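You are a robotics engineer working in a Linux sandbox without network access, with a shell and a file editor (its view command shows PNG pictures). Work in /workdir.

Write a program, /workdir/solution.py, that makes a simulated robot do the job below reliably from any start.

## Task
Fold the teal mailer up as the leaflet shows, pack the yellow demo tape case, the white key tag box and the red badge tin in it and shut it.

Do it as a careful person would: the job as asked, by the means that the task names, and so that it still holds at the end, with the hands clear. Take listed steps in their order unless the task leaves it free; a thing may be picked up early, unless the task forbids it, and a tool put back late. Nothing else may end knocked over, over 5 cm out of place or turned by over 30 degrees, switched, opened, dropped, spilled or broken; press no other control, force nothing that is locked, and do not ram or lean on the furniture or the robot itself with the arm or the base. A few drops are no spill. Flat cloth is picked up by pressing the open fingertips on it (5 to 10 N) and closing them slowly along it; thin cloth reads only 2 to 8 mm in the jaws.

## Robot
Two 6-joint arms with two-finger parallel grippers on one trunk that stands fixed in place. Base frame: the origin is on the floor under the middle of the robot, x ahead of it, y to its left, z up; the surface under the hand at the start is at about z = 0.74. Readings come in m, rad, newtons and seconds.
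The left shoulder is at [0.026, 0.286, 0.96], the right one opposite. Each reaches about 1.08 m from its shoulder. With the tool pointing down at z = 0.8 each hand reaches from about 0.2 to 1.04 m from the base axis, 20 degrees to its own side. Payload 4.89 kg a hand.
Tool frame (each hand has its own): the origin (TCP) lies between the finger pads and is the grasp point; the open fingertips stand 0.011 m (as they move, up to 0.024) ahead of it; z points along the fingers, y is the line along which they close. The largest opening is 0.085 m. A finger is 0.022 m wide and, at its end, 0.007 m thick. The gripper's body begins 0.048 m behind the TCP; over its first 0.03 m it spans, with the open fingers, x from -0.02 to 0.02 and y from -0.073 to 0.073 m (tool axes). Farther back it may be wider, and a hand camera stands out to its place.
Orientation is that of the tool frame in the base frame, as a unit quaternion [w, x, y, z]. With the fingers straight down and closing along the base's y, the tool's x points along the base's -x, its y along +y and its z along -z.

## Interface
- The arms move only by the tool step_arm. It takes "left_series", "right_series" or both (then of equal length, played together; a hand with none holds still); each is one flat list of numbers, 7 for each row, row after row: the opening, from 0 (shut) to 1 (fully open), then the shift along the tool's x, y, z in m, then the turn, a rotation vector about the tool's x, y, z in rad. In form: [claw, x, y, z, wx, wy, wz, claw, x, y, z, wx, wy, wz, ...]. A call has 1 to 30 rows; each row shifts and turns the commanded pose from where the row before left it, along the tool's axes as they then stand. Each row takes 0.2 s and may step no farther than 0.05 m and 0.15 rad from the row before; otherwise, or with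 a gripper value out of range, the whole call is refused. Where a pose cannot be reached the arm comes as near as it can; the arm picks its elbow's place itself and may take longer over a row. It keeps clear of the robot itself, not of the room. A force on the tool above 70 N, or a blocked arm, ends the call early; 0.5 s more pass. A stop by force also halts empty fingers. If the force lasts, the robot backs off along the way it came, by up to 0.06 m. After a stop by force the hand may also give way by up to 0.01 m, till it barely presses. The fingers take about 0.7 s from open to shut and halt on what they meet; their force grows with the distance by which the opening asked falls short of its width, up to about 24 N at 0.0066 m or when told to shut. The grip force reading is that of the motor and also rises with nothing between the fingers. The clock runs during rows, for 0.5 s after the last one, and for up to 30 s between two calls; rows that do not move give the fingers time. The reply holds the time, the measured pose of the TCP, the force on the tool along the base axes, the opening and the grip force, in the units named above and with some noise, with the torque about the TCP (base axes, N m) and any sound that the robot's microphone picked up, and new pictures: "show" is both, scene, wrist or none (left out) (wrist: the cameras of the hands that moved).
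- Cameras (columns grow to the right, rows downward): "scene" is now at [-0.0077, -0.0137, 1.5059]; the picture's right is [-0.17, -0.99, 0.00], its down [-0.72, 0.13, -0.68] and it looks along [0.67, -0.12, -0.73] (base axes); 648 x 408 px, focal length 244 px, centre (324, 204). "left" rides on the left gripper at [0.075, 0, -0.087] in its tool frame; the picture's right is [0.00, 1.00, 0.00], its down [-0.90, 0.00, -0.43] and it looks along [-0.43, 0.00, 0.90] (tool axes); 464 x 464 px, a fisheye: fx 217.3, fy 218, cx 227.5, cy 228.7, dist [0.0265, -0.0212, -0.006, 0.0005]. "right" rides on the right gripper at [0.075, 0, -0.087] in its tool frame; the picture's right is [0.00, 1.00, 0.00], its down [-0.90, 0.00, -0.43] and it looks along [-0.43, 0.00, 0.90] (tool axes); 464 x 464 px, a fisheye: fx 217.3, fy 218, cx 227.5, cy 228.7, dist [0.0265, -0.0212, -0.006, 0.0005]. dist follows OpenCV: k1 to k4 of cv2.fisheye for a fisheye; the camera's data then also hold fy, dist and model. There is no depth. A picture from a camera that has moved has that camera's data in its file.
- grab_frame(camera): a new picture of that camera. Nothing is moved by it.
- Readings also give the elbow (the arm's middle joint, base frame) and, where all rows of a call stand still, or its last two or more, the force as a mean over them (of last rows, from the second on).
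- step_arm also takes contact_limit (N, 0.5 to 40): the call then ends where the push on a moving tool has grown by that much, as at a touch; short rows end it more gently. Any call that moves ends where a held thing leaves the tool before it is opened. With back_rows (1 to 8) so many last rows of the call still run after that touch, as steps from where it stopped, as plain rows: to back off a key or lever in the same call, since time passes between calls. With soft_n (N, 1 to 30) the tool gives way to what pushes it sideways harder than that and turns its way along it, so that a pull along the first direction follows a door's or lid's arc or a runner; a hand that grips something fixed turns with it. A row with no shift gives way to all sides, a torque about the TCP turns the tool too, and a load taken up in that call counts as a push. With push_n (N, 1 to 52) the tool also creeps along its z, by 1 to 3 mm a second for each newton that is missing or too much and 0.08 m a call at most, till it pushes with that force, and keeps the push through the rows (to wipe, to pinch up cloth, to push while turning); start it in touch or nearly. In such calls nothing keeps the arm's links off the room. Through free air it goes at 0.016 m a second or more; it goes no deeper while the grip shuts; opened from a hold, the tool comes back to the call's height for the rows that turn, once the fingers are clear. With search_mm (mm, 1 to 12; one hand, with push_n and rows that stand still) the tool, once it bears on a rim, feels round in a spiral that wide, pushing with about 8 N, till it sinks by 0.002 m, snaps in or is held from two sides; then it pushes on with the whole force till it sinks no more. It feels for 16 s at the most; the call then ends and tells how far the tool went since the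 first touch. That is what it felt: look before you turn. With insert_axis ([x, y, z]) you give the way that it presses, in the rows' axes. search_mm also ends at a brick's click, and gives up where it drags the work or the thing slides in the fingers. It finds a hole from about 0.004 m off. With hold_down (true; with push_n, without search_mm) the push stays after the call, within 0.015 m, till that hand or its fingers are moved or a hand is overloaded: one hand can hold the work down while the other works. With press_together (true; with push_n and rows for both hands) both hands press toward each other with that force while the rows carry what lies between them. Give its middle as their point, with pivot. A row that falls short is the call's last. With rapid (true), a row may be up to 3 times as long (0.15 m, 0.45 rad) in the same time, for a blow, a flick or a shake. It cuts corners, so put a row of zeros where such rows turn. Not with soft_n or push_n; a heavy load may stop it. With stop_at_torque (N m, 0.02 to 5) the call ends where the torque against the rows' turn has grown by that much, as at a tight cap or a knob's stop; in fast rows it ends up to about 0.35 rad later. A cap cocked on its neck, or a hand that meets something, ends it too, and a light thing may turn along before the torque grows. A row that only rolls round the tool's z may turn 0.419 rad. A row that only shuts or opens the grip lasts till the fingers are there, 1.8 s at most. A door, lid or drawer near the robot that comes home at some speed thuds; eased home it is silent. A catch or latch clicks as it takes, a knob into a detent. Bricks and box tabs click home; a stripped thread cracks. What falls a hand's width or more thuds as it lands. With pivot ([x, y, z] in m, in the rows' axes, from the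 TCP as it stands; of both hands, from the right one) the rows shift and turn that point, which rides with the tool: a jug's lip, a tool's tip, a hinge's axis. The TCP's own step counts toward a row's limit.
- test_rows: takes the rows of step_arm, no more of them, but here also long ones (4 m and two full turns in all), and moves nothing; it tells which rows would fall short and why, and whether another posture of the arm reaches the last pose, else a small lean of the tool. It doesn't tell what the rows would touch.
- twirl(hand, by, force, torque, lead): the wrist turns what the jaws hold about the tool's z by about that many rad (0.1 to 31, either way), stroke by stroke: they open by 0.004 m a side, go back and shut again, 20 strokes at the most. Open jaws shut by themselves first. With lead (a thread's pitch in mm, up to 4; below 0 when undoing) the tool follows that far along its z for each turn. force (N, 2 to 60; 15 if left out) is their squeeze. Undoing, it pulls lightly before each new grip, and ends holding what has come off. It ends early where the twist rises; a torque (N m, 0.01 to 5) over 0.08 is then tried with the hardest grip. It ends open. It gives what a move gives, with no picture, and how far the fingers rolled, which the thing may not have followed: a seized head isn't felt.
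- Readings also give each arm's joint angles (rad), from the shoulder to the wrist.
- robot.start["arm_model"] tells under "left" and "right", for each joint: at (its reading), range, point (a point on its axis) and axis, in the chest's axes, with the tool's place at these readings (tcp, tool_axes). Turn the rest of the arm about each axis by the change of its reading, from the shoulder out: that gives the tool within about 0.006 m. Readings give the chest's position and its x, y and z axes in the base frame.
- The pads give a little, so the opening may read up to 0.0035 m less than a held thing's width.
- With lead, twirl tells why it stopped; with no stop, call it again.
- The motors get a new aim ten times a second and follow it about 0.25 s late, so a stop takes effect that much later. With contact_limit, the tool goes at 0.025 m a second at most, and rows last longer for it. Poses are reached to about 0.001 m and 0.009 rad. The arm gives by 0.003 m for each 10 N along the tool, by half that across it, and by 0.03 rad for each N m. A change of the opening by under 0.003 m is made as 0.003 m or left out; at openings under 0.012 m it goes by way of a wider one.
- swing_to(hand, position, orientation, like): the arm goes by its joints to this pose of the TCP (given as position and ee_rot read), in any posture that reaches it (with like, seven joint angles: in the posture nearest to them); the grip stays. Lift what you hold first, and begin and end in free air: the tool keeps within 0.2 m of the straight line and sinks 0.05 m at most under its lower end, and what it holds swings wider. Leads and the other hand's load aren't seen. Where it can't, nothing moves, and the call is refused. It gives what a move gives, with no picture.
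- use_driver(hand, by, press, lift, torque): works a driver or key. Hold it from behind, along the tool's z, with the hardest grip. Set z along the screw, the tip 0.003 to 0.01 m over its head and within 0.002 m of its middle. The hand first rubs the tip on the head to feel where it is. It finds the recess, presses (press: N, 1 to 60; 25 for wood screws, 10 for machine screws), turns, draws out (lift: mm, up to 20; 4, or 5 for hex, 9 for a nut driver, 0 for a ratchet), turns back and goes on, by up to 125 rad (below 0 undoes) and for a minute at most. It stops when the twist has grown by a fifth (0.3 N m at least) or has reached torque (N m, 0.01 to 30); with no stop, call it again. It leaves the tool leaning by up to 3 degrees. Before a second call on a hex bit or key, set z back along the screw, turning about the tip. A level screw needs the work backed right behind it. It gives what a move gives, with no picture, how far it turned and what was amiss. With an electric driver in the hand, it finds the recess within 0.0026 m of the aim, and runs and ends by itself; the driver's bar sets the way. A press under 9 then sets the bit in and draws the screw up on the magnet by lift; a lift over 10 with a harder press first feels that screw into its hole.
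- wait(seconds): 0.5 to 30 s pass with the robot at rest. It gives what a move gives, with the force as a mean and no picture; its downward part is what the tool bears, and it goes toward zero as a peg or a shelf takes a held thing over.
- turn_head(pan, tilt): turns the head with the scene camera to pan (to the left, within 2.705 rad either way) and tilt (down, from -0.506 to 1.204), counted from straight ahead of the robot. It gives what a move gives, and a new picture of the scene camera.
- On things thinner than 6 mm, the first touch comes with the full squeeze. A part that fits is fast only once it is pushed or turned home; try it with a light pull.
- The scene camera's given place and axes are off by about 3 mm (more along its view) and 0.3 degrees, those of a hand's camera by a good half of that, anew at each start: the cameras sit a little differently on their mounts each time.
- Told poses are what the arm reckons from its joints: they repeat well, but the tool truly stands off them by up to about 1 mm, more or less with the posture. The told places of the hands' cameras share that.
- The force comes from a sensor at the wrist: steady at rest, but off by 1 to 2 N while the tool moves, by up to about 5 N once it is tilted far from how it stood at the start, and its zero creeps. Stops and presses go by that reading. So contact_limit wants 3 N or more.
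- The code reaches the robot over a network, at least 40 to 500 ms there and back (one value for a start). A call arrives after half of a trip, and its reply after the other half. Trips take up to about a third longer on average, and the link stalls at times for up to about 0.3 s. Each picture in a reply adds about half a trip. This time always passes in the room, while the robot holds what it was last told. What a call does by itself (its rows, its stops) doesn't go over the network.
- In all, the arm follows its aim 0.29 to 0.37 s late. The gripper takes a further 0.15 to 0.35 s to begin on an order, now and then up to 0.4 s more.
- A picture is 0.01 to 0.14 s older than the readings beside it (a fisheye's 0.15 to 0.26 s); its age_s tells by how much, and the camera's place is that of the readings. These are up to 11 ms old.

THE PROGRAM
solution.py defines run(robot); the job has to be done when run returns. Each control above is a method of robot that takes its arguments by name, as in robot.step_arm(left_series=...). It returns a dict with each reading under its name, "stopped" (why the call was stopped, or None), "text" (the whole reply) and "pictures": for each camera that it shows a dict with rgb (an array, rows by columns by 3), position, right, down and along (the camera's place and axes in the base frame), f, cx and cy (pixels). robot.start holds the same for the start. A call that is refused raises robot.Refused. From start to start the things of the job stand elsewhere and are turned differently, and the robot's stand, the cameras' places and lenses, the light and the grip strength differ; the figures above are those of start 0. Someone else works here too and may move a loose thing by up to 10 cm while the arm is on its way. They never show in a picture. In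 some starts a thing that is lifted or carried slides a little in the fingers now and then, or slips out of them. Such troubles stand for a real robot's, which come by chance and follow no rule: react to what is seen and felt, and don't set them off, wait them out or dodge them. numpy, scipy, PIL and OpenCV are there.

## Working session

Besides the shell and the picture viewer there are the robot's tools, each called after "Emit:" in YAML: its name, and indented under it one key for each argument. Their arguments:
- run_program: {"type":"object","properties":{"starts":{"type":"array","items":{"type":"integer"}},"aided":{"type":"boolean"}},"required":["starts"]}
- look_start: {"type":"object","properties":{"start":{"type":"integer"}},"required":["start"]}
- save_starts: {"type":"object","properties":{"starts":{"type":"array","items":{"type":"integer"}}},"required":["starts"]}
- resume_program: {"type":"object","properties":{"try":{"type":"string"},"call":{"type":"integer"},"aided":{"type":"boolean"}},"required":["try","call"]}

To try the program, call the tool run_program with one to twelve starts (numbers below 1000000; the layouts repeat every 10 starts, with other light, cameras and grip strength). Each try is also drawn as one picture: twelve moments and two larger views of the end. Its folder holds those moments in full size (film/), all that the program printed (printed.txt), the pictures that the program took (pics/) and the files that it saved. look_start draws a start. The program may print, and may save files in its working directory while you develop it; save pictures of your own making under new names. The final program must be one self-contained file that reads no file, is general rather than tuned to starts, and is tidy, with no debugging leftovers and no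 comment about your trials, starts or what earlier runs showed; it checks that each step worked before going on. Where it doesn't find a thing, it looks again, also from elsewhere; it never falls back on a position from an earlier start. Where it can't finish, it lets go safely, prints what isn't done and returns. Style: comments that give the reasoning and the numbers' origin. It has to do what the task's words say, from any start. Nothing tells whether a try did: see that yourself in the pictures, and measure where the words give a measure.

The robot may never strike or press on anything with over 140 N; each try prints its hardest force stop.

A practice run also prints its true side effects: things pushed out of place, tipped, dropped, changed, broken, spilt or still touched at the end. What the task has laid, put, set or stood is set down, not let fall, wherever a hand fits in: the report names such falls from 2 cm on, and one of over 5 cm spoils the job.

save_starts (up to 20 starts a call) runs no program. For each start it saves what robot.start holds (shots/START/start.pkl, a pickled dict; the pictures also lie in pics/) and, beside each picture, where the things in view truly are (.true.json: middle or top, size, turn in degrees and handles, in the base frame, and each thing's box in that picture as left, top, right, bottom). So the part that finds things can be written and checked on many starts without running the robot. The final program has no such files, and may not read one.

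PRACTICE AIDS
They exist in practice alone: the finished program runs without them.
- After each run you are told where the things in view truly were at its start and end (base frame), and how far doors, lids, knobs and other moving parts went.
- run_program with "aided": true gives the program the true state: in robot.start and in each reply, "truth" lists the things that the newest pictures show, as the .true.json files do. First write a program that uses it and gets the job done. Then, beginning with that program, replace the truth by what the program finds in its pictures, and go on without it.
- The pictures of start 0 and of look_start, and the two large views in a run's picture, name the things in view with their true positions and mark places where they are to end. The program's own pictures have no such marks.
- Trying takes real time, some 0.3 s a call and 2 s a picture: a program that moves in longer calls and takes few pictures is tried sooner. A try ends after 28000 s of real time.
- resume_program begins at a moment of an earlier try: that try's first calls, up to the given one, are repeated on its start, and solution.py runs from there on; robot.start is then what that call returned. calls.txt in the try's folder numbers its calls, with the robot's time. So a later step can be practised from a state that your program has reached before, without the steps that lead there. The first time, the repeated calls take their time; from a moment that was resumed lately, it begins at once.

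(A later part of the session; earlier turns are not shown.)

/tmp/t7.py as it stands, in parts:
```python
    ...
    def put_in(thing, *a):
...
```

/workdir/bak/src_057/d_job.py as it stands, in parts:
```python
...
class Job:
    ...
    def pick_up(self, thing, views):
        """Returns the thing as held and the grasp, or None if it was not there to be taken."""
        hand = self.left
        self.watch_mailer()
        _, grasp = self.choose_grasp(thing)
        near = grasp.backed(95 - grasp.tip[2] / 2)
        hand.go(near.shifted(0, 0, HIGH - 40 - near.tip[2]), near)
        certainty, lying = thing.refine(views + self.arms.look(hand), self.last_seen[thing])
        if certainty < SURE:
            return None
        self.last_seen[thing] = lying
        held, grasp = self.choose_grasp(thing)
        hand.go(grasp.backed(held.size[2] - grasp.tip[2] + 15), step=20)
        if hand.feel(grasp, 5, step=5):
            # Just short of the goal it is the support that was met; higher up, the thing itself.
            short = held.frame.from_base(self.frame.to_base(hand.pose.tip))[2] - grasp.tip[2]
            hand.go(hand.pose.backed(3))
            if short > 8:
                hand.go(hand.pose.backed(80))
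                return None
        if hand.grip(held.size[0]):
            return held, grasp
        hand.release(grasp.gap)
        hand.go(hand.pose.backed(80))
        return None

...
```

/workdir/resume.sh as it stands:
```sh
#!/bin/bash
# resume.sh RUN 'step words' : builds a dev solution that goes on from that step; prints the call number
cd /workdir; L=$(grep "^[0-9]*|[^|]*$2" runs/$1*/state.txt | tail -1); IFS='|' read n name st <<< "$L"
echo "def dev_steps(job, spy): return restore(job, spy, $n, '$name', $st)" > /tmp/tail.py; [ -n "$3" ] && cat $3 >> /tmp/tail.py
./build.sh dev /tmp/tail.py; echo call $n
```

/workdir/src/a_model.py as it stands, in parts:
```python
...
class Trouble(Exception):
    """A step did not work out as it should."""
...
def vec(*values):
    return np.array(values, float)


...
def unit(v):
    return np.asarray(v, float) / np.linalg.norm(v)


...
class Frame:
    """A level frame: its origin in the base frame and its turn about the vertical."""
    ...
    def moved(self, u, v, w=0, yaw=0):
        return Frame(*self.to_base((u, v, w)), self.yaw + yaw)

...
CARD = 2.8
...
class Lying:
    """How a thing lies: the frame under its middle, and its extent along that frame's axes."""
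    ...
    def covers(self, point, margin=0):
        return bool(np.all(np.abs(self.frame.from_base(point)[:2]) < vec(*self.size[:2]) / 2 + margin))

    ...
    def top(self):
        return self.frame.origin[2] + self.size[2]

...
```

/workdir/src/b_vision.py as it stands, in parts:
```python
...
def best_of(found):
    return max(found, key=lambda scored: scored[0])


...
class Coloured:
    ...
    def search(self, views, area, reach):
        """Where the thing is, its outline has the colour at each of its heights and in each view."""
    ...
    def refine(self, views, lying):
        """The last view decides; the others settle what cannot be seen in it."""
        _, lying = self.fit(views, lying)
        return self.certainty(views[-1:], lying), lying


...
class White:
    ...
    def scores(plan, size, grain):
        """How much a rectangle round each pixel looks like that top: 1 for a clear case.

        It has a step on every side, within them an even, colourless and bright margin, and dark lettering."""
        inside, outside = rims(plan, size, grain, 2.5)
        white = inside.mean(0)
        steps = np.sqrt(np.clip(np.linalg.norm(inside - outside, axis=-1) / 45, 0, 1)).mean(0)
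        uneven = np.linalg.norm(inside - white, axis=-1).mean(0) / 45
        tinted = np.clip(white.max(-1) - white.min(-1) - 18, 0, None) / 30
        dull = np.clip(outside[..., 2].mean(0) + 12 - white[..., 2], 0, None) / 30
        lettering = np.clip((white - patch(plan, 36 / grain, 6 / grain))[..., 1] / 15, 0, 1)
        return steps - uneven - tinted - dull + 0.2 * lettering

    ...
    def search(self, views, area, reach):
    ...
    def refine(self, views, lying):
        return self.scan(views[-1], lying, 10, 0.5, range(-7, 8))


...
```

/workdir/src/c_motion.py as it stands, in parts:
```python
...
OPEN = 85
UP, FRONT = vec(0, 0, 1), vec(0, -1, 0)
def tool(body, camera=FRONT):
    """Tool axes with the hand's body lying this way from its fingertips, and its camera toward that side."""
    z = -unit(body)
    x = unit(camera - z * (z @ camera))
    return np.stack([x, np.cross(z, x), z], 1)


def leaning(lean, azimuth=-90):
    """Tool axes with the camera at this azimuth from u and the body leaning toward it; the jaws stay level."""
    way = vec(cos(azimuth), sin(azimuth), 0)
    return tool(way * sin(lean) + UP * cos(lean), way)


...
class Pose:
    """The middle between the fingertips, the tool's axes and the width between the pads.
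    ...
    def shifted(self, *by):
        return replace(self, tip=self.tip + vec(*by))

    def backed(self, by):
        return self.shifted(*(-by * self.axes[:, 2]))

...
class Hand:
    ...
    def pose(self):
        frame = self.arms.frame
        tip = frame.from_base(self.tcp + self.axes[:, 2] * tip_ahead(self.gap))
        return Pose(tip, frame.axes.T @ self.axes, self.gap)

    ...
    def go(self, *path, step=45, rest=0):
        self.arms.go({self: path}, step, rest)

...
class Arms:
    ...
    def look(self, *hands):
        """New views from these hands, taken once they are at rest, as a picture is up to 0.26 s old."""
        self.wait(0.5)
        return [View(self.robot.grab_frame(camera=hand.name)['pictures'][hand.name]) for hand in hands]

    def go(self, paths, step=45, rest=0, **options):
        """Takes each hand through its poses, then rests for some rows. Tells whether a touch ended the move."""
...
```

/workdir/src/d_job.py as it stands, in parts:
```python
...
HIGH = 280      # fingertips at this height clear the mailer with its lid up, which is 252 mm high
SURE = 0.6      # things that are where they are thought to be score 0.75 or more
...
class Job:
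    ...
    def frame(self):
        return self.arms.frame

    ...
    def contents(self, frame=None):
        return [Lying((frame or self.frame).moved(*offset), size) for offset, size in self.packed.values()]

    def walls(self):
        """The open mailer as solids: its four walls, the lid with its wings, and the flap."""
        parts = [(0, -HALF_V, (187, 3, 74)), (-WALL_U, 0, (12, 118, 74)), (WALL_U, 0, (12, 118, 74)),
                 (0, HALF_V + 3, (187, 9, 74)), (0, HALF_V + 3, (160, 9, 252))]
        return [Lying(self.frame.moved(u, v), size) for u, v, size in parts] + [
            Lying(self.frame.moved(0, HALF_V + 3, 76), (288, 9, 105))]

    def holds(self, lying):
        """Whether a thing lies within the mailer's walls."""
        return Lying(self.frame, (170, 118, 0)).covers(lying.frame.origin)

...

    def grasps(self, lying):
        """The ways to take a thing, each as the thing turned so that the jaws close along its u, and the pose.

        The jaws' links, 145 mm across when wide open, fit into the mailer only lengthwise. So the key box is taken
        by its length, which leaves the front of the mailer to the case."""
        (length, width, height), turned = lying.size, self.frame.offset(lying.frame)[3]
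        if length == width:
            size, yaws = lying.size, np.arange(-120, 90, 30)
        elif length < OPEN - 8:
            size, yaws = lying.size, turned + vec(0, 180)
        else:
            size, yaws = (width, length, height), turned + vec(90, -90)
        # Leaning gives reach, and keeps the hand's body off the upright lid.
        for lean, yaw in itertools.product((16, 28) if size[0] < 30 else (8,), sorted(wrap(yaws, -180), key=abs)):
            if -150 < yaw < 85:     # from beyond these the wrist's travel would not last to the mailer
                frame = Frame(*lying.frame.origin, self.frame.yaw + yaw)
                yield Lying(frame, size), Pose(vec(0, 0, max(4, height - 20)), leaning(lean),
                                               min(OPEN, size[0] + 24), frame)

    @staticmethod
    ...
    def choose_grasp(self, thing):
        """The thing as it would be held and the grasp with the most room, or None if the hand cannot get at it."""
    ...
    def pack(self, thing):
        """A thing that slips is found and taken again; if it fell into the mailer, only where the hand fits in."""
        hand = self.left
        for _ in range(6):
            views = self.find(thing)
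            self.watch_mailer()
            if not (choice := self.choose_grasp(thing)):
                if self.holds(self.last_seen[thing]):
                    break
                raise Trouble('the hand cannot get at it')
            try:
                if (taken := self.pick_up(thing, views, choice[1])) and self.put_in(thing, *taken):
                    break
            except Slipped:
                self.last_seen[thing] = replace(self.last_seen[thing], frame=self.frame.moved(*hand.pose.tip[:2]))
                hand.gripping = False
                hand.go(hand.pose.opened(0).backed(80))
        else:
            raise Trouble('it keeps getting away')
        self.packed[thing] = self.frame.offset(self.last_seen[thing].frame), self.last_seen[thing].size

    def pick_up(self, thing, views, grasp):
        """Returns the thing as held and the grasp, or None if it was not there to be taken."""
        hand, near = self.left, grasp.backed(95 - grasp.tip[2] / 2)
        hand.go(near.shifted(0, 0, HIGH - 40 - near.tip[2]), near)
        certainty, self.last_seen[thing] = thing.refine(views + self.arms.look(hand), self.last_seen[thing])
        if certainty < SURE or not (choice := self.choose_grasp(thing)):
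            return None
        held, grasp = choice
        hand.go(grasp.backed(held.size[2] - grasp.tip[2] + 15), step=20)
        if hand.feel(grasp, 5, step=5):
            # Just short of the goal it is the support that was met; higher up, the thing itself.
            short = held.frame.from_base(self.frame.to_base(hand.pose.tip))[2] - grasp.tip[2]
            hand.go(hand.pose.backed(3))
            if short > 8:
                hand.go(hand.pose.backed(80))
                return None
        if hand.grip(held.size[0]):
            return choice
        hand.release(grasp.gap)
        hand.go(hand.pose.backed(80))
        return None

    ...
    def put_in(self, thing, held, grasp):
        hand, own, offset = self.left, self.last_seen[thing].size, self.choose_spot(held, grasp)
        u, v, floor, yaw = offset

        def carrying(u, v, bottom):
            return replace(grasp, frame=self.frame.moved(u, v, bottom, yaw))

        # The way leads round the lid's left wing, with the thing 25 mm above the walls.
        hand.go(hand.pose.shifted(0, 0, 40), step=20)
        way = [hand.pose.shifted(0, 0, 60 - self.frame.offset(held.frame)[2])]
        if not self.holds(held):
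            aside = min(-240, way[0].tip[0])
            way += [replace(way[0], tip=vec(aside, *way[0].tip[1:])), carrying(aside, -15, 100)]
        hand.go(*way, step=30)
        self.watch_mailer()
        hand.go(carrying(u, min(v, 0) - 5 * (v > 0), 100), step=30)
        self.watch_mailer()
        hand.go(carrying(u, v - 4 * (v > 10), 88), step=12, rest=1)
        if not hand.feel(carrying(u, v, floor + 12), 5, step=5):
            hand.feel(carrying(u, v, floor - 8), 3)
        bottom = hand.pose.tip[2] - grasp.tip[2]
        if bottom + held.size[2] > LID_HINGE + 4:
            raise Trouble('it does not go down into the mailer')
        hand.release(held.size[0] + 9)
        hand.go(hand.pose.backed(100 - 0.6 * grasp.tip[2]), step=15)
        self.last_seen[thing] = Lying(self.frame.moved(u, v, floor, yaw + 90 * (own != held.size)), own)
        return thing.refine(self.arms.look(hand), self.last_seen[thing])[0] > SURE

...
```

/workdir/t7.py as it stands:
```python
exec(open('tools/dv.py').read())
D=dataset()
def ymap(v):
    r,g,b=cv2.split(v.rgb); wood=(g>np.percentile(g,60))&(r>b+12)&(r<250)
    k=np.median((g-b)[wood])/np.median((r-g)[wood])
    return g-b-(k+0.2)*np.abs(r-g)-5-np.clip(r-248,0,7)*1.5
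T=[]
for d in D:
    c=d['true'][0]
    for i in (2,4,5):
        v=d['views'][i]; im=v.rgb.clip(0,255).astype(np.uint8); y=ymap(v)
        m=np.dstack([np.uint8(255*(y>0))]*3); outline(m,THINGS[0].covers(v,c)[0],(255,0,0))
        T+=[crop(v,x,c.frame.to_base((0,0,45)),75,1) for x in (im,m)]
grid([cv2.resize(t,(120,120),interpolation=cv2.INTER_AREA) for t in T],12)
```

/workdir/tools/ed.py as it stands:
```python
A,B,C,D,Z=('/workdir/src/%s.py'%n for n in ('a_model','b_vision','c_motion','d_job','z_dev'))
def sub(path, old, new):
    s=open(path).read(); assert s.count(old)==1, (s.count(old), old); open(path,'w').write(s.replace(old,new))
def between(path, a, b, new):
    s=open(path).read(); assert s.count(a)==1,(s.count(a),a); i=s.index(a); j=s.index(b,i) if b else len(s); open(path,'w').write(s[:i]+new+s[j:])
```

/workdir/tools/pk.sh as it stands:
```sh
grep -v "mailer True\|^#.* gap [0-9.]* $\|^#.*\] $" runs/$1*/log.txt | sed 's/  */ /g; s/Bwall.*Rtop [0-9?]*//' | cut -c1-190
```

```bash
cd /workdir && bash tools/pk.sh 060 | grep -v "~ truth"
```

```text
== pack the yellow demo tape case
 V #238 search yellow demo tape case 0.96 err [ 0.4 0.6 0.5 -0.8] (109, 17, 69) tilt 0 0.2s
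 V #245 refine yellow demo tape case 0.99 err [-0. 0.6 0.5 0.8] (109, 17, 69) tilt 0 0.1s
#259 t623 l [ 0.5 -27.9 138.9] F [ 0.5 -0.6 0.8] gap 47.3 heard: thud
== SLIP yellow demo tape case 3 1.0
 V #270 search yellow demo tape case 0.96 err [-1.1 -2.9 0. 0.9] (109, 17, 69) tilt 0 0.2s
 S  [('case', [3.0, -26.0, 37.0], 1, 0), ('box', [-342.0, -7.0, 17.0], 191, 0), ('tin', [-351.0, 123.0, 18.0], 0, 0)]
== pack the white key tag box
 V #280 search white key tag box 1.07 err [-0.1 -1.4 0.5 -1. ] (74, 40, 17) tilt 0 1.8s
 V #287 refine white key tag box 1.13 err [ 1.5 -2.1 0.5 -1. ] (74, 40, 17) tilt 0 0.2s
#301 t685 l [-0.1 14.4 95.9] F [-0.1 -1.7 -0.3] gap 84.7 heard: thud
== SLIP white key tag box 3 1.0
 V #312 search white key tag box 0.63 err [-0.7 0.4 0. 2. ] (74, 40, 17) tilt 0 2.0s
 V #319 refine white key tag box -1.14 err [3.7 1.6 0. 9. ] (74, 40, 17) tilt 0 0.2s
 V #326 search white key tag box 0.55 err [-0.8 0.7 0. 1. ] (74, 40, 17) tilt 0 1.8s
 V #332 search white key tag box 0.57 err [168.6 372.2 6.5 -78. ] (74, 40, 17) tilt 0 1.8s
 V #338 search white key tag box 0.50 err [ 64.4 -79.6 11.5 61. ] (74, 17, 40) tilt 0 1.8s
 V #344 search white key tag box 0.60 err [-269. 232.4 -2.8 -48. ] (74, 40, 17) tilt 0 1.8s
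 V #350 search white key tag box 0.44 err [281.1 388.4 8.7 -57. ] (74, 17, 40) tilt 0 1.8s
 V #356 search white key tag box 0.49 err [219.8 584.8 -2.8 -86. ] (74, 40, 17) tilt 0 1.8s
EXC Trouble('it is not to be seen') [('g', 1622), ('<lambda>', 790), ('new', 1574), ('pack', 1300), ('find', 1241)]
```

```bash
cd /workdir && cat > /tmp/e7.py <<'EOF'
exec(open('tools/ed.py').read())
sub(B, "return steps - uneven - tinted - dull + 0.2 * lettering", "return steps - uneven - tinted - dull + 0.2 * (lettering - 0.7)")
between(D, "    def holds(self, lying):", "    def grasps(self", '''    def holds(self, frame):
        """Whether a place lies within the mailer's walls."""
        return Lying(self.frame, (170, 118, 0)).covers(frame.origin)

    def level_under(self, point):
        supports = [Lying(self.frame, (170, 118, CARD)), self.board, *self.contents()]
        return max([self.frame.origin[2]] + [lying.top() for lying in supports if lying.covers(point)])

    def look_inside(self):
        """Views into the mailer from its left, where neither the lid nor the standing case is in the way."""
        hand, views = self.left, []
        beside = Pose(vec(-220, -15, 150), leaning(15, 180))
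        if hand.pose.tip[0] < -150:
            hand.go(beside)
        for u in (-20, 30):
            hand.go(replace(beside, tip=vec(u, -12, 105)))
            views += self.arms.look(hand)
        hand.go(beside)
        return views

    def look_at(self, area):
        """One slanting view cannot tell a standing case from one that lies flat; a second from above can."""
        hand, views = self.left, []
        hand.go(hand.pose.shifted(0, 0, max(0, HIGH - 40 - hand.pose.tip[2])))
        for aside in ((-110, -110 if area.origin[1] > 50 else 110), (0, 0)):
            away = area.origin[:2] + aside - hand.first_axis
            post = hand.first_axis + unit(away) * min(np.linalg.norm(away), 820)    # its reach at this height
            hand.go(Pose(HIGH * UP, tool(UP), OPEN, Frame(*post, area.origin[2], -90)))
            views += self.arms.look(hand)
        return views

    def find(self, thing):
        """Looks for a thing where it was last seen, then in and round the mailer and the board."""
        places = [self.last_seen[thing].frame] if thing in self.last_seen else []
        places += [self.board.frame, *(self.frame.moved(u, v) for u, v in ((0, 0), (-170, -70), (-170, 170), (170, 0))),
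                   *(self.board.frame.moved(u, v) for u, v in ((0, -190), (-150, 0)))]
        for place in places:
            if self.holds(place):
                views = self.look_inside()
                areas = [self.frame.moved(0, 0, CARD)] + [lying.frame.moved(0, 0, lying.size[2])
                                                          for lying in self.contents() if lying.size[2] < 30]
            else:
                areas = [Frame(*place.origin[:2], self.level_under(place.origin), -90)]
                views = self.look_at(areas[0])
            certainty, lying = best_of(thing.search(views, area, (170, 170)) for area in areas)
            if certainty > SURE:
                # Seen from the camera, the thing slides along the line of sight as its level is put right.
                seen = lying.frame.origin
                sight = seen - views[-1].place
                spot = seen + sight * (self.level_under(seen) - seen[2]) / sight[2]
                self.last_seen[thing] = Lying(Frame(*spot, lying.frame.yaw), lying.size)
                return views
        raise Trouble('it is not to be seen')

''')
sub(D, """                yield Lying(frame, size), Pose(vec(0, 0, max(4, height - 20)), leaning(lean),
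                                               min(OPEN, size[0] + 24), frame)
""", """                gap = min(OPEN, size[0] + (12 if self.holds(frame) else 24))
                yield Lying(frame, size), Pose(vec(0, 0, max(4, height - 20)), leaning(lean), gap, frame)
""")
sub(D, "if self.holds(self.last_seen[thing]):\n                    break", "if self.holds(self.last_seen[thing].frame):\n                    break")
sub(D, "if not self.holds(held):", "if not self.holds(held.frame):")
sub(D, """            try:
                if (taken := self.pick_up(thing, views, choice[1])) and self.put_in(thing, *taken):
""", """            try:
                if (taken := self.pick_up(thing, views, *choice)) and self.put_in(thing, *taken):
""")
between(D, "    def pick_up(self, thing, views, grasp):", "        hand.go(grasp.backed(held.size[2]", '''    def pick_up(self, thing, views, held, grasp):
        """Returns the thing as held and the grasp, or None if it was not there to be taken."""
        hand, near = self.left, grasp.backed(95 - grasp.tip[2] / 2)
        hand.go(near.shifted(0, 0, HIGH - 40 - near.tip[2]), near)
        if not self.holds(held.frame):
            certainty, self.last_seen[thing] = thing.refine(views + self.arms.look(hand), self.last_seen[thing])
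            if certainty < SURE or not (choice := self.choose_grasp(thing)):
                return None
            held, grasp = choice
''')
sub(D, "            return choice\n", "            return held, grasp\n")
sub(D, "return thing.refine(self.arms.look(hand), self.last_seen[thing])[0] > SURE", "certainty, self.last_seen[thing] = thing.refine(self.look_inside(), self.last_seen[thing])\n        return certainty > SURE")
EOF
python3 /tmp/e7.py; (echo "PLAN = {0: [(3, 1.0)], 1: [(3, 1.0)], 2: [(2, 0.85)]}; STEPS = 3"; cat tools/slip_tail.py) > /tmp/t7.py; ./resume.sh 049_start37 'pack the yellow' /tmp/t7.py
```

```text
1696 solution.py
call 231
```

Emit:
resume_program:
  try: "049_start37"
  call: 231
  aided: true

```text
start 37: the program ran to its end; ended at 895 s after 218 calls; force stops 0; side effects: order tape was dropped, not set down; order tag was dropped, not set down; order tin was dropped, not set down; yellow demo tape case was let fall 8 cm into its place; white key tag box was let fall 8 cm into its place; red badge tin was let fall 8 cm into its place; picture: runs/061_start37/film.png
truly, at the start (base frame, m): teal mailer middle [0.726, -0.141, 0.741], turned -103.0 degrees; yellow demo tape case middle [0.89, 0.175, 0.783], turned -90.0 degrees; teal mailer inside top [0.73, -0.142, 0.743], turned -103.0 degrees; white key tag box middle [0.68, 0.166, 0.757], turned 101.0 degrees; red badge tin middle [0.81, 0.175, 0.758], turned -90.0 degrees; teal mailer right front ear middle [0.609, -0.234, 0.741], turned to -0.0 degrees (shut 90.0, open 0.0); teal mailer front wall middle [0.634, -0.12, 0.741], turned to 0.0 degrees (shut 90.0, open 0.0); teal mailer right outer wall middle [0.697, -0.267, 0.741], turned to -0.0 degrees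 (shut 90.0, open 0.0); teal mailer right wall top middle [0.688, -0.305, 0.741], turned to 0.0 degrees (shut 90.0, open 0.0); teal mailer left front ear middle [0.661, -0.007, 0.741], turned to -0.0 degrees (shut 90.0, open 0.0); teal mailer right inner wall middle [0.68, -0.342, 0.741], turned to 0.0 degrees (shut 90.0, open 0.0); order board middle [0.8, 0.175, 0.744], turned -90.0 degrees; teal mailer left outer wall middle [0.755, -0.016, 0.741], turned to -0.0 degrees (shut 90.0, open 0.0); teal mailer right back ear middle [0.791, -0.276, 0.741], turned to 0.0 degrees (shut 90.0, open 0.0); teal mailer back wall middle [0.818, -0.163, 0.741], turned to -0.0 degrees (shut 90.0, open 0.0); teal mailer left inner wall middle [0.772, 0.06, 0.741], turned to 0.0 degrees (shut 90.0, open 0.0)
truly, at the end (base frame, m): teal mailer middle [0.687, -0.176, 0.741], turned -90.0 degrees; yellow demo tape case middle [0.66, -0.179, 0.777], turned -85.0 degrees; teal mailer inside top [0.691, -0.176, 0.743], turned -90.0 degrees; white key tag box middle [0.704, -0.176, 0.751], turned 95.0 degrees; red badge tin middle [0.716, -0.119, 0.762], turned -61.0 degrees; teal mailer right lid wing middle [0.747, -0.285, 0.87], turned to 1.3 degrees (shut 90.0, open 0.0); red patch plug middle [0.912, 0.358, 0.754], turned -90.0 degrees; blue patch plug middle [0.912, 0.398, 0.754], turned -90.0 degrees; green patch plug middle [0.912, 0.318, 0.754], turned -90.0 degrees; orange patch plug middle [0.912, 0.438, 0.754], turned -90.0 degrees; yellow patch plug middle [0.912, 0.278, 0.754], turned -90.0 degrees; teal mailer right wall top middle [0.687, -0.267, 0.812], turned to 93.7 degrees (shut 90.0, open 0.0); purple patch plug middle [0.912, 0.478, 0.754], turned -90.0 degrees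; teal mailer tuck flap middle [0.749, -0.176, 0.959], turned to 0.6 degrees (shut 90.0, open 0.0); red patch lead middle [1.045, 0.358, 0.752]; blue patch lead middle [1.045, 0.398, 0.752]
truly, parts that move: teal mailer right front ear turns from 90 (shut) to 0 (open) degrees: -0 at the start, -0 to 89.5 on the way, 89.5 at the end; teal mailer front wall turns from 90 (shut) to 0 (open) degrees: 0 at the start, 0 to 90.3 on the way, 90.3 at the end; teal mailer right outer wall turns from 90 (shut) to 0 (open) degrees: -0 at the start, -0 to 89.6 on the way, 89.6 at the end; teal mailer right wall top turns from 90 (shut) to 0 (open) degrees: 0 at the start, 0 to 93.7 on the way, 93.7 at the end; teal mailer left front ear turns from 90 (shut) to 0 (open) degrees: -0 at the start, -0 to 89.5 on the way, 89.5 at the end; teal mailer right inner wall turns from 90 (shut) to 0 (open) degrees: 0 at the start, 0 to 85.7 on the way, 85.7 at the end; teal mailer left outer wall turns from 90 (shut) to 0 (open) degrees: -0 at the start, -0 to 89.6 on the way, 89.6 at the end; teal mailer right back ear turns from 90 (shut) to 0 (open) degrees: 0 at the start, 0 to 89.5 on the way, 89.5 at the end
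Could not pack the red badge tin: it keeps getting away.
Not done: pack the red badge tin
```

```bash
cd /workdir && bash tools/pk.sh 061 | grep -v "~ truth"
```

```text
== pack the yellow demo tape case
 V #238 search yellow demo tape case 0.96 err [-0.8 0.6 0.5 0. ] (109, 17, 69) tilt 0 0.2s
 V #245 refine yellow demo tape case 0.99 err [-0.4 0.6 0.5 0. ] (109, 17, 69) tilt 0 0.1s
#259 t624 l [ 0.3 -28. 139. ] F [ 0.4 -0.3 0.5] gap 47.3 heard: thud
== SLIP yellow demo tape case 3 1.0
 V #270 search yellow demo tape case 0.93 err [-0.5 -8.4 0. 1.2] (109, 17, 69) tilt 0 0.2s
 S  [('case', [3.0, -26.0, 37.0], 2, 0), ('box', [-342.0, -7.0, 17.0], 191, 0), ('tin', [-351.0, 123.0, 18.0], 0, 0)]
== pack the white key tag box
 V #280 search white key tag box 0.92 err [ 0.5 -1.7 0.5 3. ] (74, 40, 17) tilt 0 1.9s
 V #287 refine white key tag box 0.95 err [ 1.6 -2. 0.5 2. ] (74, 40, 17) tilt 0 0.3s
== SLIP white key tag box 3 1.0
 V #312 search white key tag box 0.78 err [ 0.9 -2.2 0. -20.2] (74, 40, 17) tilt 0 1.9s
 S  [('case', [3.0, -26.0, 37.0], 2, 0), ('box', [0.0, 17.0, 11.0], 185, 0), ('tin', [-351.0, 123.0, 18.0], 0, 0)]
== pack the red badge tin
 V #322 search red badge tin 0.99 err [-1.2 -0.2 0. -0. ] (54, 54, 18) tilt 0 0.1s
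 V #329 refine red badge tin 0.99 err [-0.1 -1. 0. -0. ] (54, 54, 18) tilt 0 0.1s
== SLIP red badge tin 2 0.85
 V #350 search red badge tin 0.04 err [-14.5 -44. -10.5 -0. ] (54, 54, 18) tilt 157 0.1s
 V #350 search red badge tin 0.01 err [ 21.4 -46.2 6.5 0. ] (54, 54, 18) tilt 157 0.1s
 V #357 search red badge tin 0.82 err [206.6 464.2 -4. -0. ] (54, 54, 18) tilt 157 0.1s
 V #364 refine red badge tin 0.86 err [214.3 475.6 -13.3 -0. ] (54, 54, 18) tilt 157 0.1s
#367 t788 l [-533.7 239.1 20.3] F [ 0.7 -0.2 2.1] gap 78.3 stopped in row 6 (left hand): TOUCH
 V #376 search red badge tin 0.73 err [212. 469. -13.3 0. ] (54, 54, 18) tilt 157 0.1s
 V #383 refine red badge tin 0.85 err [212.1 481.4 -13.3 0. ] (54, 54, 18) tilt 157 0.1s
#386 t813 l [-538.8 234.8 20.2] F [ 0.3 -1.3 1.3] gap 78.3 stopped in row 5 (left hand): TOUCH
 V #395 search red badge tin 0.69 err [212.3 473.6 -13.3 0. ] (54, 54, 18) tilt 157 0.1s
 V #402 refine red badge tin 0.86 err [212.7 481.3 -13.3 0. ] (54, 54, 18) tilt 157 0.1s
#405 t837 l [-540. 235. 20.8] F [0.2 0.1 2.5] gap 78.3 stopped in row 5 (left hand): TOUCH
 V #414 search red badge tin 0.80 err [210.5 472.7 -13.3 0. ] (54, 54, 18) tilt 157 0.1s
 V #421 refine red badge tin 0.86 err [212.9 482. -13.3 0. ] (54, 54, 18) tilt 157 0.1s
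#424 t862 l [-540. 235.3 20.7] F [-0.2 -0.7 0.8] gap 78.3 stopped in row 5 (left hand): TOUCH
 V #433 search red badge tin 0.63 err [212.8 473.7 -13.3 0. ] (54, 54, 18) tilt 157 0.1s
 V #440 refine red badge tin 0.86 err [212.8 479.7 -13.3 0. ] (54, 54, 18) tilt 157 0.1s
#443 t885 l [-538.1 235.7 20.7] F [ 0.7 -1. 1.8] gap 78.3 stopped in row 5 (left hand): TOUCH
EXC Trouble('it keeps getting away') [('g', 1646), ('<lambda>', 790), ('new', 1598), ('pack', 1336)]
```

```bash
cd /workdir && wc -l src/*.py && cat build.sh && cat src/a_model.py
```

```text
  169 src/a_model.py
  332 src/b_vision.py
  248 src/c_motion.py
  788 src/d_job.py
  133 src/z_dev.py
 1670 total
#!/bin/bash
# build.sh            final file;  build.sh dev [tail.py]   with logging (and a dev_steps override)
cd /workdir; cat src/a_model.py src/b_vision.py src/c_motion.py src/d_job.py > solution.py
[ "$1" = dev ] && cat src/z_dev.py $2 >> solution.py
python3 -m py_compile solution.py && wc -l solution.py
"""Fold the teal mailer, pack the three things in it and shut it.

Lengths are in mm and angles in degrees. The mailer's frame has its origin on the table under the middle of
the base panel, u to the right, v toward the lid (away from the robot) and w up.

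The plan follows the leaflet. A flat panel cannot be pinched off the table, so the blank is first drawn to the
table's near edge, where a finger gets under it. Folded card springs back, so each crease is overbent and held
for a while. The mailer weighs next to nothing: one hand holds it while the other folds.
"""
import contextlib
import itertools
import re
from dataclasses import dataclass, replace

import cv2
import numpy as np
from scipy.spatial.transform import Rotation


class Trouble(Exception):
    """A step did not work out as it should."""


class Slipped(Trouble):
    """What a hand held is gone from its jaws."""


# ---------------------------------------------------------------------------------------------------- geometry

def vec(*values):
    return np.array(values, float)


def cos(angle):
    return np.cos(np.radians(angle))


def sin(angle):
    return np.sin(np.radians(angle))


def unit(v):
    return np.asarray(v, float) / np.linalg.norm(v)


def turn(angle, axis=(0, 0, 1)):
    return Rotation.from_rotvec(unit(axis) * np.radians(angle)).as_matrix()


def blend(first, second, share):
    """The orientation that lies this share of the way from the first to the second."""
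    way = Rotation.from_matrix(first.T @ second).as_rotvec()
    return first @ Rotation.from_rotvec(way * np.clip(share, 0, 1)).as_matrix()


def wrap(angle, low, span=360):
    return (angle - low) % span + low


def densely(corners, spacing):
    """Points along a closed outline, which a fisheye shows as curved."""
    corners = np.asarray(corners, float)
    return np.vstack([np.linspace(a, b, int(np.linalg.norm(b - a) / spacing) + 1, endpoint=False)
                      for a, b in zip(corners, np.roll(corners, -1, 0))])


class Frame:
    """A level frame: its origin in the base frame and its turn about the vertical."""

    def __init__(self, x, y, z, yaw):
        self.origin, self.yaw, self.axes = vec(x, y, z), yaw, turn(yaw)

    def to_base(self, points):
        return self.origin + np.asarray(points, float) @ self.axes.T

    def from_base(self, points):
        return (np.asarray(points, float) - self.origin) @ self.axes

    def moved(self, u, v, w=0, yaw=0):
        return Frame(*self.to_base((u, v, w)), self.yaw + yaw)

    def offset(self, other):
        """The move that takes this frame to the other."""
        return vec(*self.from_base(other.origin), wrap(other.yaw - self.yaw, -180))

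    def agrees(self, other, within, angle):
        u, v, _, yaw = self.offset(other)
        return np.hypot(u, v) < within and abs(yaw) < angle


TABLE = 740     # about; the fingertips measure it before anything depends on it

# The blank, measured in pictures of it lying flat; the card's thickness is what the jaws read on it.
CARD = 2.8
HALF_U, HALF_V = 93.3, 59.0     # the creases round the base
LID_HINGE, LID_DEPTH = 72.7, 114.7
WALL_U = 89.8                   # middle of a finished side wall: outer wall, ears and inner wall
CASE, KEY_BOX, TIN, BOARD = (109, 69, 17), (74, 40, 17), (54, 54, 18), (140, 260, 9)
SIDES = {'left': -1, 'right': 1}


def blank_panels():
    """name: (parent, a point on its crease, the way from the crease into the panel, outline)"""
    def box(u0, u1, v0, v1):
        return [(u0, v0), (u1, v0), (u1, v1), (u0, v1)]

    ear = [(90.5, 62.5), (142, 62.5), (146, 66), (146, 111.5), (121, 126), (90.5, 127)]
    wing = [(82, 134), (92, 135), (105, 141), (120, 152), (133, 166), (144, 182), (144, 215), (82, 238)]
    flap = [(77.5, 245), (77.5, 293), (72.5, 305), (60.5, 310)]
    panels = {
        'base': (None, None, None, box(-HALF_U, HALF_U, -HALF_V, HALF_V)),
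        'front wall': ('base', (0, -HALF_V), (0, -1), box(-90.5, 90.5, -HALF_V, -130)),
        'back wall': ('base', (0, HALF_V), (0, 1), box(-90.5, 90.5, HALF_V, 130.3)),
        'lid': ('back wall', (0, 130.3), (0, 1), box(-82, 82, 130.3, 245)),
        'flap': ('lid', (0, 245), (0, 1), flap + [(-u, v) for u, v in flap[::-1]]),
    }
    for side, s in SIDES.items():
        for name, parent, crease, outline in (
                ('front ear', 'front wall', 90.5, [(u, -v) for u, v in ear]),
                ('back ear', 'back wall', 90.5, ear),
                ('wing', 'lid', 82, wing),
                ('outer wall', 'base', HALF_U, box(HALF_U, 164.3, -60.5, 60.5)),
                ('wall top', f'{side} outer wall', 164.3, box(164.3, 171.3, -55.5, 55.5)),
                ('inner wall', f'{side} wall top', 171.3, box(171.3, 242, -54.5, 54.5))):
            panels[f'{side} {name}'] = (parent, (s * crease, 0), (s, 0), [(s * u, v) for u, v in outline])
    return panels


PANELS = blank_panels()
OUTLINES = {name: densely([(u, v, 0) for u, v in panel[3]], 25) for name, panel in PANELS.items()}


def mailer_faces(folds):
    """Each panel's outline and normal in the mailer's frame, with the creases at these angles."""
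    placed = {'base': (np.eye(3), vec(0, 0, CARD / 2))}
    for name, (parent, point, way, _) in PANELS.items():
        if parent:
            bend, point = turn(folds.get(name, 0), (way[1], -way[0], 0)), vec(*point, 0)
            axes, shift = placed[parent]
            placed[name] = axes @ bend, shift + axes @ (point - bend @ point)
    return [(OUTLINES[name] @ axes.T + shift, axes[:, 2]) for name, (axes, shift) in placed.items()]


@dataclass
class Lying:
    """How a thing lies: the frame under its middle, and its extent along that frame's axes."""
    frame: Frame
    size: tuple

    def covers(self, point, margin=0):
        return bool(np.all(np.abs(self.frame.from_base(point)[:2]) < vec(*self.size[:2]) / 2 + margin))

    def corners(self):
        signs = np.array(list(itertools.product((-0.5, 0.5), (-0.5, 0.5), (0, 1))))
        return self.frame.to_base(signs * self.size)

    def top(self):
        return self.frame.origin[2] + self.size[2]

    def overlaps(self, other):
        """Whether the two, seen from above, come within 3 mm of each other."""
        outline = densely(self.corners()[[0, 2, 6, 4]], 4)
        return self.covers(other.frame.origin) or any(other.covers(point, 3) for point in outline)

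    def distance(self, points):
        """From the nearest of these points; below 0 if one is inside."""
        beyond = np.abs(self.frame.from_base(points) - (0, 0, self.size[2] / 2)) - vec(*self.size) / 2
        return (np.linalg.norm(np.maximum(beyond, 0), axis=1) + np.minimum(beyond.max(1), 0)).min()
```

```bash
cd /workdir && cat src/b_vision.py
```

```text
# ------------------------------------------------------------------------------------------------------ seeing

class View:
    """A picture with its camera."""

    def __init__(self, picture):
        self.lens = picture
        self.place = 1000 * vec(*picture['position'])
        self.axes = np.array([picture['right'], picture['down'], picture['along']], float)
        self.rgb = cv2.GaussianBlur(np.asarray(picture['rgb'], np.float32), (0, 0), 0.7)
        r, g, b = cv2.split(self.rgb)
        # In any light the card's green exceeds its red by 25 levels or more, and in deep shade by a third of the
        # green; on wood, mat and robot it does so by 5 at most. The map runs from +1 (card) to -1 (something else).
        excess = g - r - 0.5 * np.maximum(np.abs(b - g) - 6, 0)
        self.teal = np.clip((excess / np.clip(g / 70, 0.35, 1) - 14) / 10, -1, 1)
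        # The black hands and the fisheye's rim hide what is behind them, and so count neither way.
        hidden = (self.rgb.max(2) < np.where(np.abs(r - b) < 18, 85, 55)) & (self.teal < -0.5)
        self.known = 1 - cv2.dilate(hidden.astype(np.float32), np.ones((3, 3)))
        self.teal *= self.known

    def project(self, points):
        x, y, z = np.moveaxis((points - self.place) @ self.axes.T, -1, 0)
        radius = np.maximum(np.hypot(x, y), 1e-6)
        off_axis = np.arctan2(radius, z)
        if self.lens.get('model') == 'fisheye':
            within = np.minimum(off_axis, 1.2)     # the polynomial holds only inside the picture
            bent = off_axis * (1 + sum(k * within ** (2 * i + 2) for i, k in enumerate(self.lens['dist'])))
        else:
            bent = np.tan(np.minimum(off_axis, 1.45))
        return np.stack([self.lens['cx'] + self.lens['f'] * bent * x / radius,
                         self.lens['cy'] + self.lens.get('fy', self.lens['f']) * bent * y / radius], -1)

    def plan(self, image, frame, reach, grain):
        """The image as seen from straight above on the frame's level: rows along v, columns along u."""
        u, v = np.meshgrid(*(np.arange(-round(r / grain), round(r / grain) + 1) * grain for r in reach))
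        pixels = self.project(frame.to_base(np.stack([u, v, 0 * u], -1))).astype(np.float32)
        return cv2.remap(image, pixels, None, cv2.INTER_LINEAR)

    def mailer_cover(self, frame, faces):
        """The pixels that the mailer would cover."""
        cover = np.zeros(self.teal.shape, np.uint8)
        eye = frame.from_base(self.place)
        for outline, normal in faces:
            near_face = outline + normal * np.sign(normal @ (eye - outline[0])) * CARD / 2
            cv2.fillPoly(cover, [np.int32(16 * self.project(frame.to_base(near_face)))], 1, shift=4)
        return cover

    def solid_cover(self, points):
        """The pixels that a convex body would cover."""
        hull = cv2.convexHull(np.int32(16 * self.project(points)))
        return cv2.fillConvexPoly(np.zeros(self.teal.shape, np.uint8), hull, 1, shift=4)

    def disregard(self, lying):
        """Lets the pixels of this thing, with 8 mm round it, count neither for the card nor against it."""
        hidden = self.solid_cover(Lying(lying.frame, vec(*lying.size) + (16, 16, 8)).corners()) & (self.teal < 0)
        self.known, self.teal = self.known * (1 - hidden), self.teal * (1 - hidden)


def total(image, cover):
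    return cv2.mean(image, cover)[0] * cv2.countNonZero(cover)


def climb(score, start, steps, halvings=5):
    """The nearest maximum of score, by trying a step along each axis and halving the steps."""
    best, height, steps = vec(*start), score(vec(*start)), vec(*steps)
    for _ in range(halvings):
        for _ in range(20):
            before = height
            for step in np.vstack([np.diag(steps), -np.diag(steps)]):
                if step.any() and (there := score(best + step)) > height:
                    best, height = best + step, there
            if height == before:
                break
        steps /= 2
    return best, height


def best_of(found):
    return max(found, key=lambda scored: scored[0])


def peak(scores, frame, grain):
    """The highest score of a plan and the frame at its place."""
    _, height, _, (column, row) = cv2.minMaxLoc(scores)
    rows, columns = scores.shape
    return height, frame.moved((column - columns // 2) * grain, (row - rows // 2) * grain)


def search_shape(seen, middle, grain, outlines, yaws):
    """The frame in which these outlines cover most of what a plan shows."""
    half, found = int(np.linalg.norm(np.vstack(outlines)[:, :2], axis=1).max() / grain) + 1, []
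    for yaw in yaws:
        shape = np.zeros((2 * half + 1, 2 * half + 1), np.float32)
        for outline in outlines:
            cv2.fillPoly(shape, [np.int32(np.round((outline @ turn(yaw).T)[:, :2] / grain + half))], 1)
        height, frame = peak(cv2.filter2D(seen, -1, shape, borderType=cv2.BORDER_CONSTANT), middle, grain)
        found.append((height / shape.sum(), frame.moved(0, 0, yaw=yaw)))
    return best_of(found)[1]


def search_blank(views, level):
    """Roughly where the flat blank lies, anywhere in reach and at any turn."""
    grain, middle = 6, Frame(750, 0, level, 0)
    seen = sum(view.plan(view.teal, middle, (480, 750), grain) for view in views)
    return search_shape(seen, middle, grain, list(OUTLINES.values()), range(-180, 180, 4))


def mailer_score(views, frame, folds):
    faces = mailer_faces(folds)
    return sum(total(view.teal, view.mailer_cover(frame, faces)) for view in views)


def mailer_match(views, frame, folds):
    """How much of the card in view, on and close round the mailer's outline, agrees with it: 0 to 1."""
    faces, both, either = mailer_faces(folds), 0, 200    # a few pixels prove nothing
    for view in views:
        cover = view.mailer_cover(frame, faces)
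        teal = (view.teal > 0) & (cv2.dilate(cover, np.ones((25, 25))) > 0)
        cover = (cover > 0) & (view.known > 0)
        both, either = both + np.sum(teal & cover), either + np.sum(teal | cover)
    return both / either


def fit_mailer(views, frame, folds, loose=(), free=(1, 1, 1)):
    """Moves the mailer, as far as u, v and turn are free, and bends its loose creases till it covers the card best.

    A panel that lies in front of other card leaves no mark on the outline. So each degree by which a crease
    departs from its expected angle has to be paid for with a pixel of evidence."""
    def apply(x):
        return frame.moved(x[0], x[1], 0, x[2]), {**folds, **{name: folds[name] + by for name, by in zip(loose, x[3:])}}

    def score(x):
        return mailer_score(views, *apply(x)) - np.abs(x[3:]).sum()

    steps = [*vec(8, 8, 3) * free] + [8] * len(loose)
    best, _ = climb(score, np.zeros(len(steps)), steps)
    # A crease that has not folded at all is too far from its expected angle to be found by climbing.
    for axis, name in enumerate(loose, 3):
        jump = max((np.r_[best[:axis], angle - folds[name], best[axis + 1:]] for angle in range(0, 100, 10)), key=score)
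        if score(jump) > score(best):
            best, _ = climb(score, jump, steps)
    return apply(best)


def search_mailer(views, frame, folds):
    """Roughly where the mailer is, if it has been moved by up to 12 cm and turned by up to 30 degrees."""
    shifts, faces = range(-120, 121, 20), mailer_faces(folds)
    return max((frame.moved(u, v, 0, yaw) for u, v, yaw in itertools.product(shifts, shifts, range(-24, 25, 12))),
               key=lambda there: sum(total(view.teal, view.mailer_cover(there, faces)) for view in views))


def find_table_edge(view, level):
    """A frame on the table's near edge with v pointing onto the table, or None.

    The camera has to be over the table, so that the top is seen straight against the darker floor."""
    grain, found = 1.5, []
    light = np.log(view.rgb[..., 1] + 10)
    usable = cv2.erode(np.float32(view.teal < 0), np.ones((7, 7)))
    for yaw in np.arange(-98, -81.9, 0.5):
        middle = Frame(view.place[0] - 150, view.place[1], level, yaw)
        plan, valid = (view.plan(image, middle, (330, 160), grain) for image in (light, usable))
        # Each column has one vote at most: the top is lighter than the floor by 30 % or more.
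        beyond, before = np.roll(plan, -2, 0), np.roll(plan, 2, 0)
        is_top = beyond > np.percentile(plan, 90) - 0.3
        step = np.clip((beyond - before) / 0.3, 0, 1) * is_top * (valid > 0.99)
        votes = cv2.GaussianBlur(step[3:-3].sum(1, keepdims=True), (1, 0), 0, sigmaY=1.5) * grain
        found.append(peak(votes, middle, grain))
    length, frame = best_of(found)
    return frame if length > 150 else None


def patch(image, width, height, du=0, dv=0):
    """The mean of a plan over a rectangle that stands off from each pixel by (du, dv); all in pixels."""
    mean = cv2.blur(image, (int(width) | 1, int(height) | 1))
    return np.roll(mean, (-round(dv), -round(du)), (0, 1))


def rims(plan, size, grain, band):
    """The plan's means just inside and just outside a rectangle centred on each pixel.

    The sides come in the order -u, -v, +u, +v."""
    a, b, band = size[0] / grain, size[1] / grain, band / grain
    inside, outside = [], []
    for sign in (-1, 1):
        for means, off in ((inside, -band), (outside, band)):
            means.append(patch(plan, band, 0.8 * b, du=sign * (a / 2 + off)))
            means.append(patch(plan, 0.8 * a, band, dv=sign * (b / 2 + off)))
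    return np.array(inside), np.array(outside)


def find_board(view, near):
    """The order board under the frame `near`: a grey mat that is bluer than the table round it. Or None.

    Things may hide its far end, so only its near two thirds are matched."""
    grain, part, found = 2, (BOARD[0], 170), []
    r, _, b = cv2.split(view.rgb)
    grey = np.where(view.teal < 0, np.clip((b - r) / (b + r + 20), -0.14, 0.05), -0.14)
    for yaw in range(-8, 9, 2):
        middle = near.moved(0, -40, BOARD[2], yaw)
        inside, outside = rims(view.plan(grey, middle, (170, 220), grain), part, grain, 7)
        steps = np.clip(inside - outside, 0, 0.1)[:3]
        found.append(peak(np.cbrt(steps.prod(0))[50:-50, 45:-45], middle, grain))
    height, frame = best_of(found)
    return Lying(frame.moved(0, (BOARD[1] - part[1]) / 2, -BOARD[2]), BOARD) if height > 0.015 else None


class Coloured:
    """A thing that is found by its colour.

    bodies maps each extent that it can lie with to the points that span its coloured part; fill is the share
    of that part that labels and glare leave coloured."""

    def __init__(self, name, colour, bodies, fill):
        self.name, self.colour, self.bodies, self.fill = name, colour, bodies, fill

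    def mask(self, view):
        """Without specks and lines, such as the fringes of other things, or leads."""
        return cv2.morphologyEx(np.float32(self.colour(*cv2.split(view.rgb))), cv2.MORPH_OPEN, np.ones((3, 3)))

    def cover(self, view, lying):
        return view.solid_cover(lying.frame.to_base(self.bodies[lying.size]))

    def fit(self, views, lying):
        gains = [np.where(self.mask(view), 1, -0.3 * view.known).astype(np.float32) for view in views]

        def moved(x):
            return Lying(lying.frame.moved(x[0], x[1], 0, x[2]), lying.size)

        def score(x):
            return sum(total(gain, self.cover(view, moved(x))) for view, gain in zip(views, gains))

        x, height = max((climb(score, (0, 0, yaw), (6, 6, 6)) for yaw in (0, -12, 12)), key=lambda f: f[1])
        return height, moved(x)

    def certainty(self, views, lying):
        """1 where the outline is filled with the colour, and none of it lies just outside."""
        within = around = room = 0
        for view in views:
            mask, cover = self.mask(view), self.cover(view, lying)
            rim = max(5, int(np.sqrt(cover.sum()) / 2))
            within += np.sum(mask * cv2.dilate(cover, np.ones((3, 3))))
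            around += np.sum(mask * cv2.dilate(cover, np.ones((rim, rim))))
            room += np.sum(cover * view.known)
        return within / (max(around, self.fill * room) + 20)     # a few pixels prove nothing

    def search(self, views, area, reach):
        """Where the thing is, its outline has the colour at each of its heights and in each view."""
        grain, masks, found = 3, [self.mask(view) for view in views], []
        for size, body in self.bodies.items():
            seen = sum(view.plan(mask, area.moved(0, 0, height), reach, grain)
                       for view, mask in zip(views, masks) for height in np.linspace(body[0, 2], size[2], 5))
            seen -= cv2.GaussianBlur(seen, (0, 0), 50 / grain)      # wide patches, such as the floor, don't count
            rough = search_shape(seen, area, grain, [body[body[:, 2] == size[2]]], range(-90, 90, 6))
            found.append(self.fit(views, Lying(rough, size)))
        _, lying = best_of(found)
        return self.certainty(views, lying), lying

    def refine(self, views, lying):
        """The last view decides; the others settle what cannot be seen in it."""
        _, lying = self.fit(views, lying)
        return self.certainty(views[-1:], lying), lying


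def yellow(r, g, b):
    """Glare pales the case almost to the table's tone, so it is told by its hue against that of the wood."""
    wood = (g > np.percentile(g, 60)) & (r > b + 12) & (r < 250)
    hue = np.median((g - b)[wood]) / max(5, np.median((r - g)[wood])) if wood.any() else 1
    overexposed = 1.5 * np.maximum(r - 248, 0)      # red is cut off first, which turns wood yellow
    return (g - b > (hue + 0.2) * (r - g) + 5 + overexposed) & (r > g - 2)


def red(r, g, b):
    """Even in glare the tin's lid scores 38 by this measure; table and board score 10 at most."""
    return r - g - 1.5 * np.abs(g - b) > 25


def prism(outline, bottom, top):
    return np.array([(x, y, z) for z in (bottom, top) for x, y in outline])


def block(length, width, height):
    return prism(densely(vec((-1, -1), (1, -1), (1, 1), (-1, 1)) * (length, width) / 2, 30), 0, height)


class White:
    """The key box. White is hard to tell from a bright table, so it is found by the look of its top."""
    name = 'white key tag box'

    @staticmethod
    def scores(plan, size, grain):
        """How much a rectangle round each pixel looks like that top: 1 for a clear case.

        It has a step on every side, within them an even, colourless and bright margin, and dark lettering."""
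        inside, outside = rims(plan, size, grain, 2.5)
        white = inside.mean(0)
        steps = np.sqrt(np.clip(np.linalg.norm(inside - outside, axis=-1) / 45, 0, 1)).mean(0)
        uneven = np.linalg.norm(inside - white, axis=-1).mean(0) / 45
        tinted = np.clip(white.max(-1) - white.min(-1) - 18, 0, None) / 30
        dull = np.clip(outside[..., 2].mean(0) + 12 - white[..., 2], 0, None) / 30
        lettering = np.clip((white - patch(plan, 36 / grain, 6 / grain))[..., 1] / 15, 0, 1)
        return steps - uneven - tinted - dull + 0.2 * (lettering - 0.7)

    def scan(self, view, lying, reach, grain, yaws):
        found, size, cut = [], lying.size, int(45 / grain)
        for yaw in yaws:
            top = lying.frame.moved(0, 0, size[2], yaw)
            scores = self.scores(view.plan(view.rgb, top, (reach + 45, reach + 45), grain), size, grain)
            score, frame = peak(scores[cut:-cut, cut:-cut], top, grain)
            found.append((score, Lying(frame.moved(0, 0, -size[2]), size)))
        return best_of(found)

    def search(self, views, area, reach):
        on_side = KEY_BOX[0], KEY_BOX[2], KEY_BOX[1]
        found = []
        for view, (size, doubt) in itertools.product(views, ((KEY_BOX, 0), (on_side, 0.15))):
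            rough = self.scan(view, Lying(area, size), max(reach), 2.5, range(-90, 90, 7))[1]
            score, lying = self.refine([view], rough)
            found.append((score - doubt, lying))
        return best_of(found)

    def refine(self, views, lying):
        return self.scan(views[-1], lying, 10, 0.5, range(-7, 8))


# The case stands on its edge, or lies flat after a fall. Only the tin's lid, its upper half, is red.
THINGS = (Coloured('yellow demo tape case', yellow,
                   {size: block(*size) for size in (CASE, (CASE[0], CASE[2], CASE[1]))}, fill=0.45),
          White(),
          Coloured('red badge tin', red,
                   {TIN: prism([TIN[0] / 2 * vec(cos(a), sin(a)) for a in range(0, 360, 15)], TIN[2] / 2, TIN[2])},
                   fill=0.75))
```

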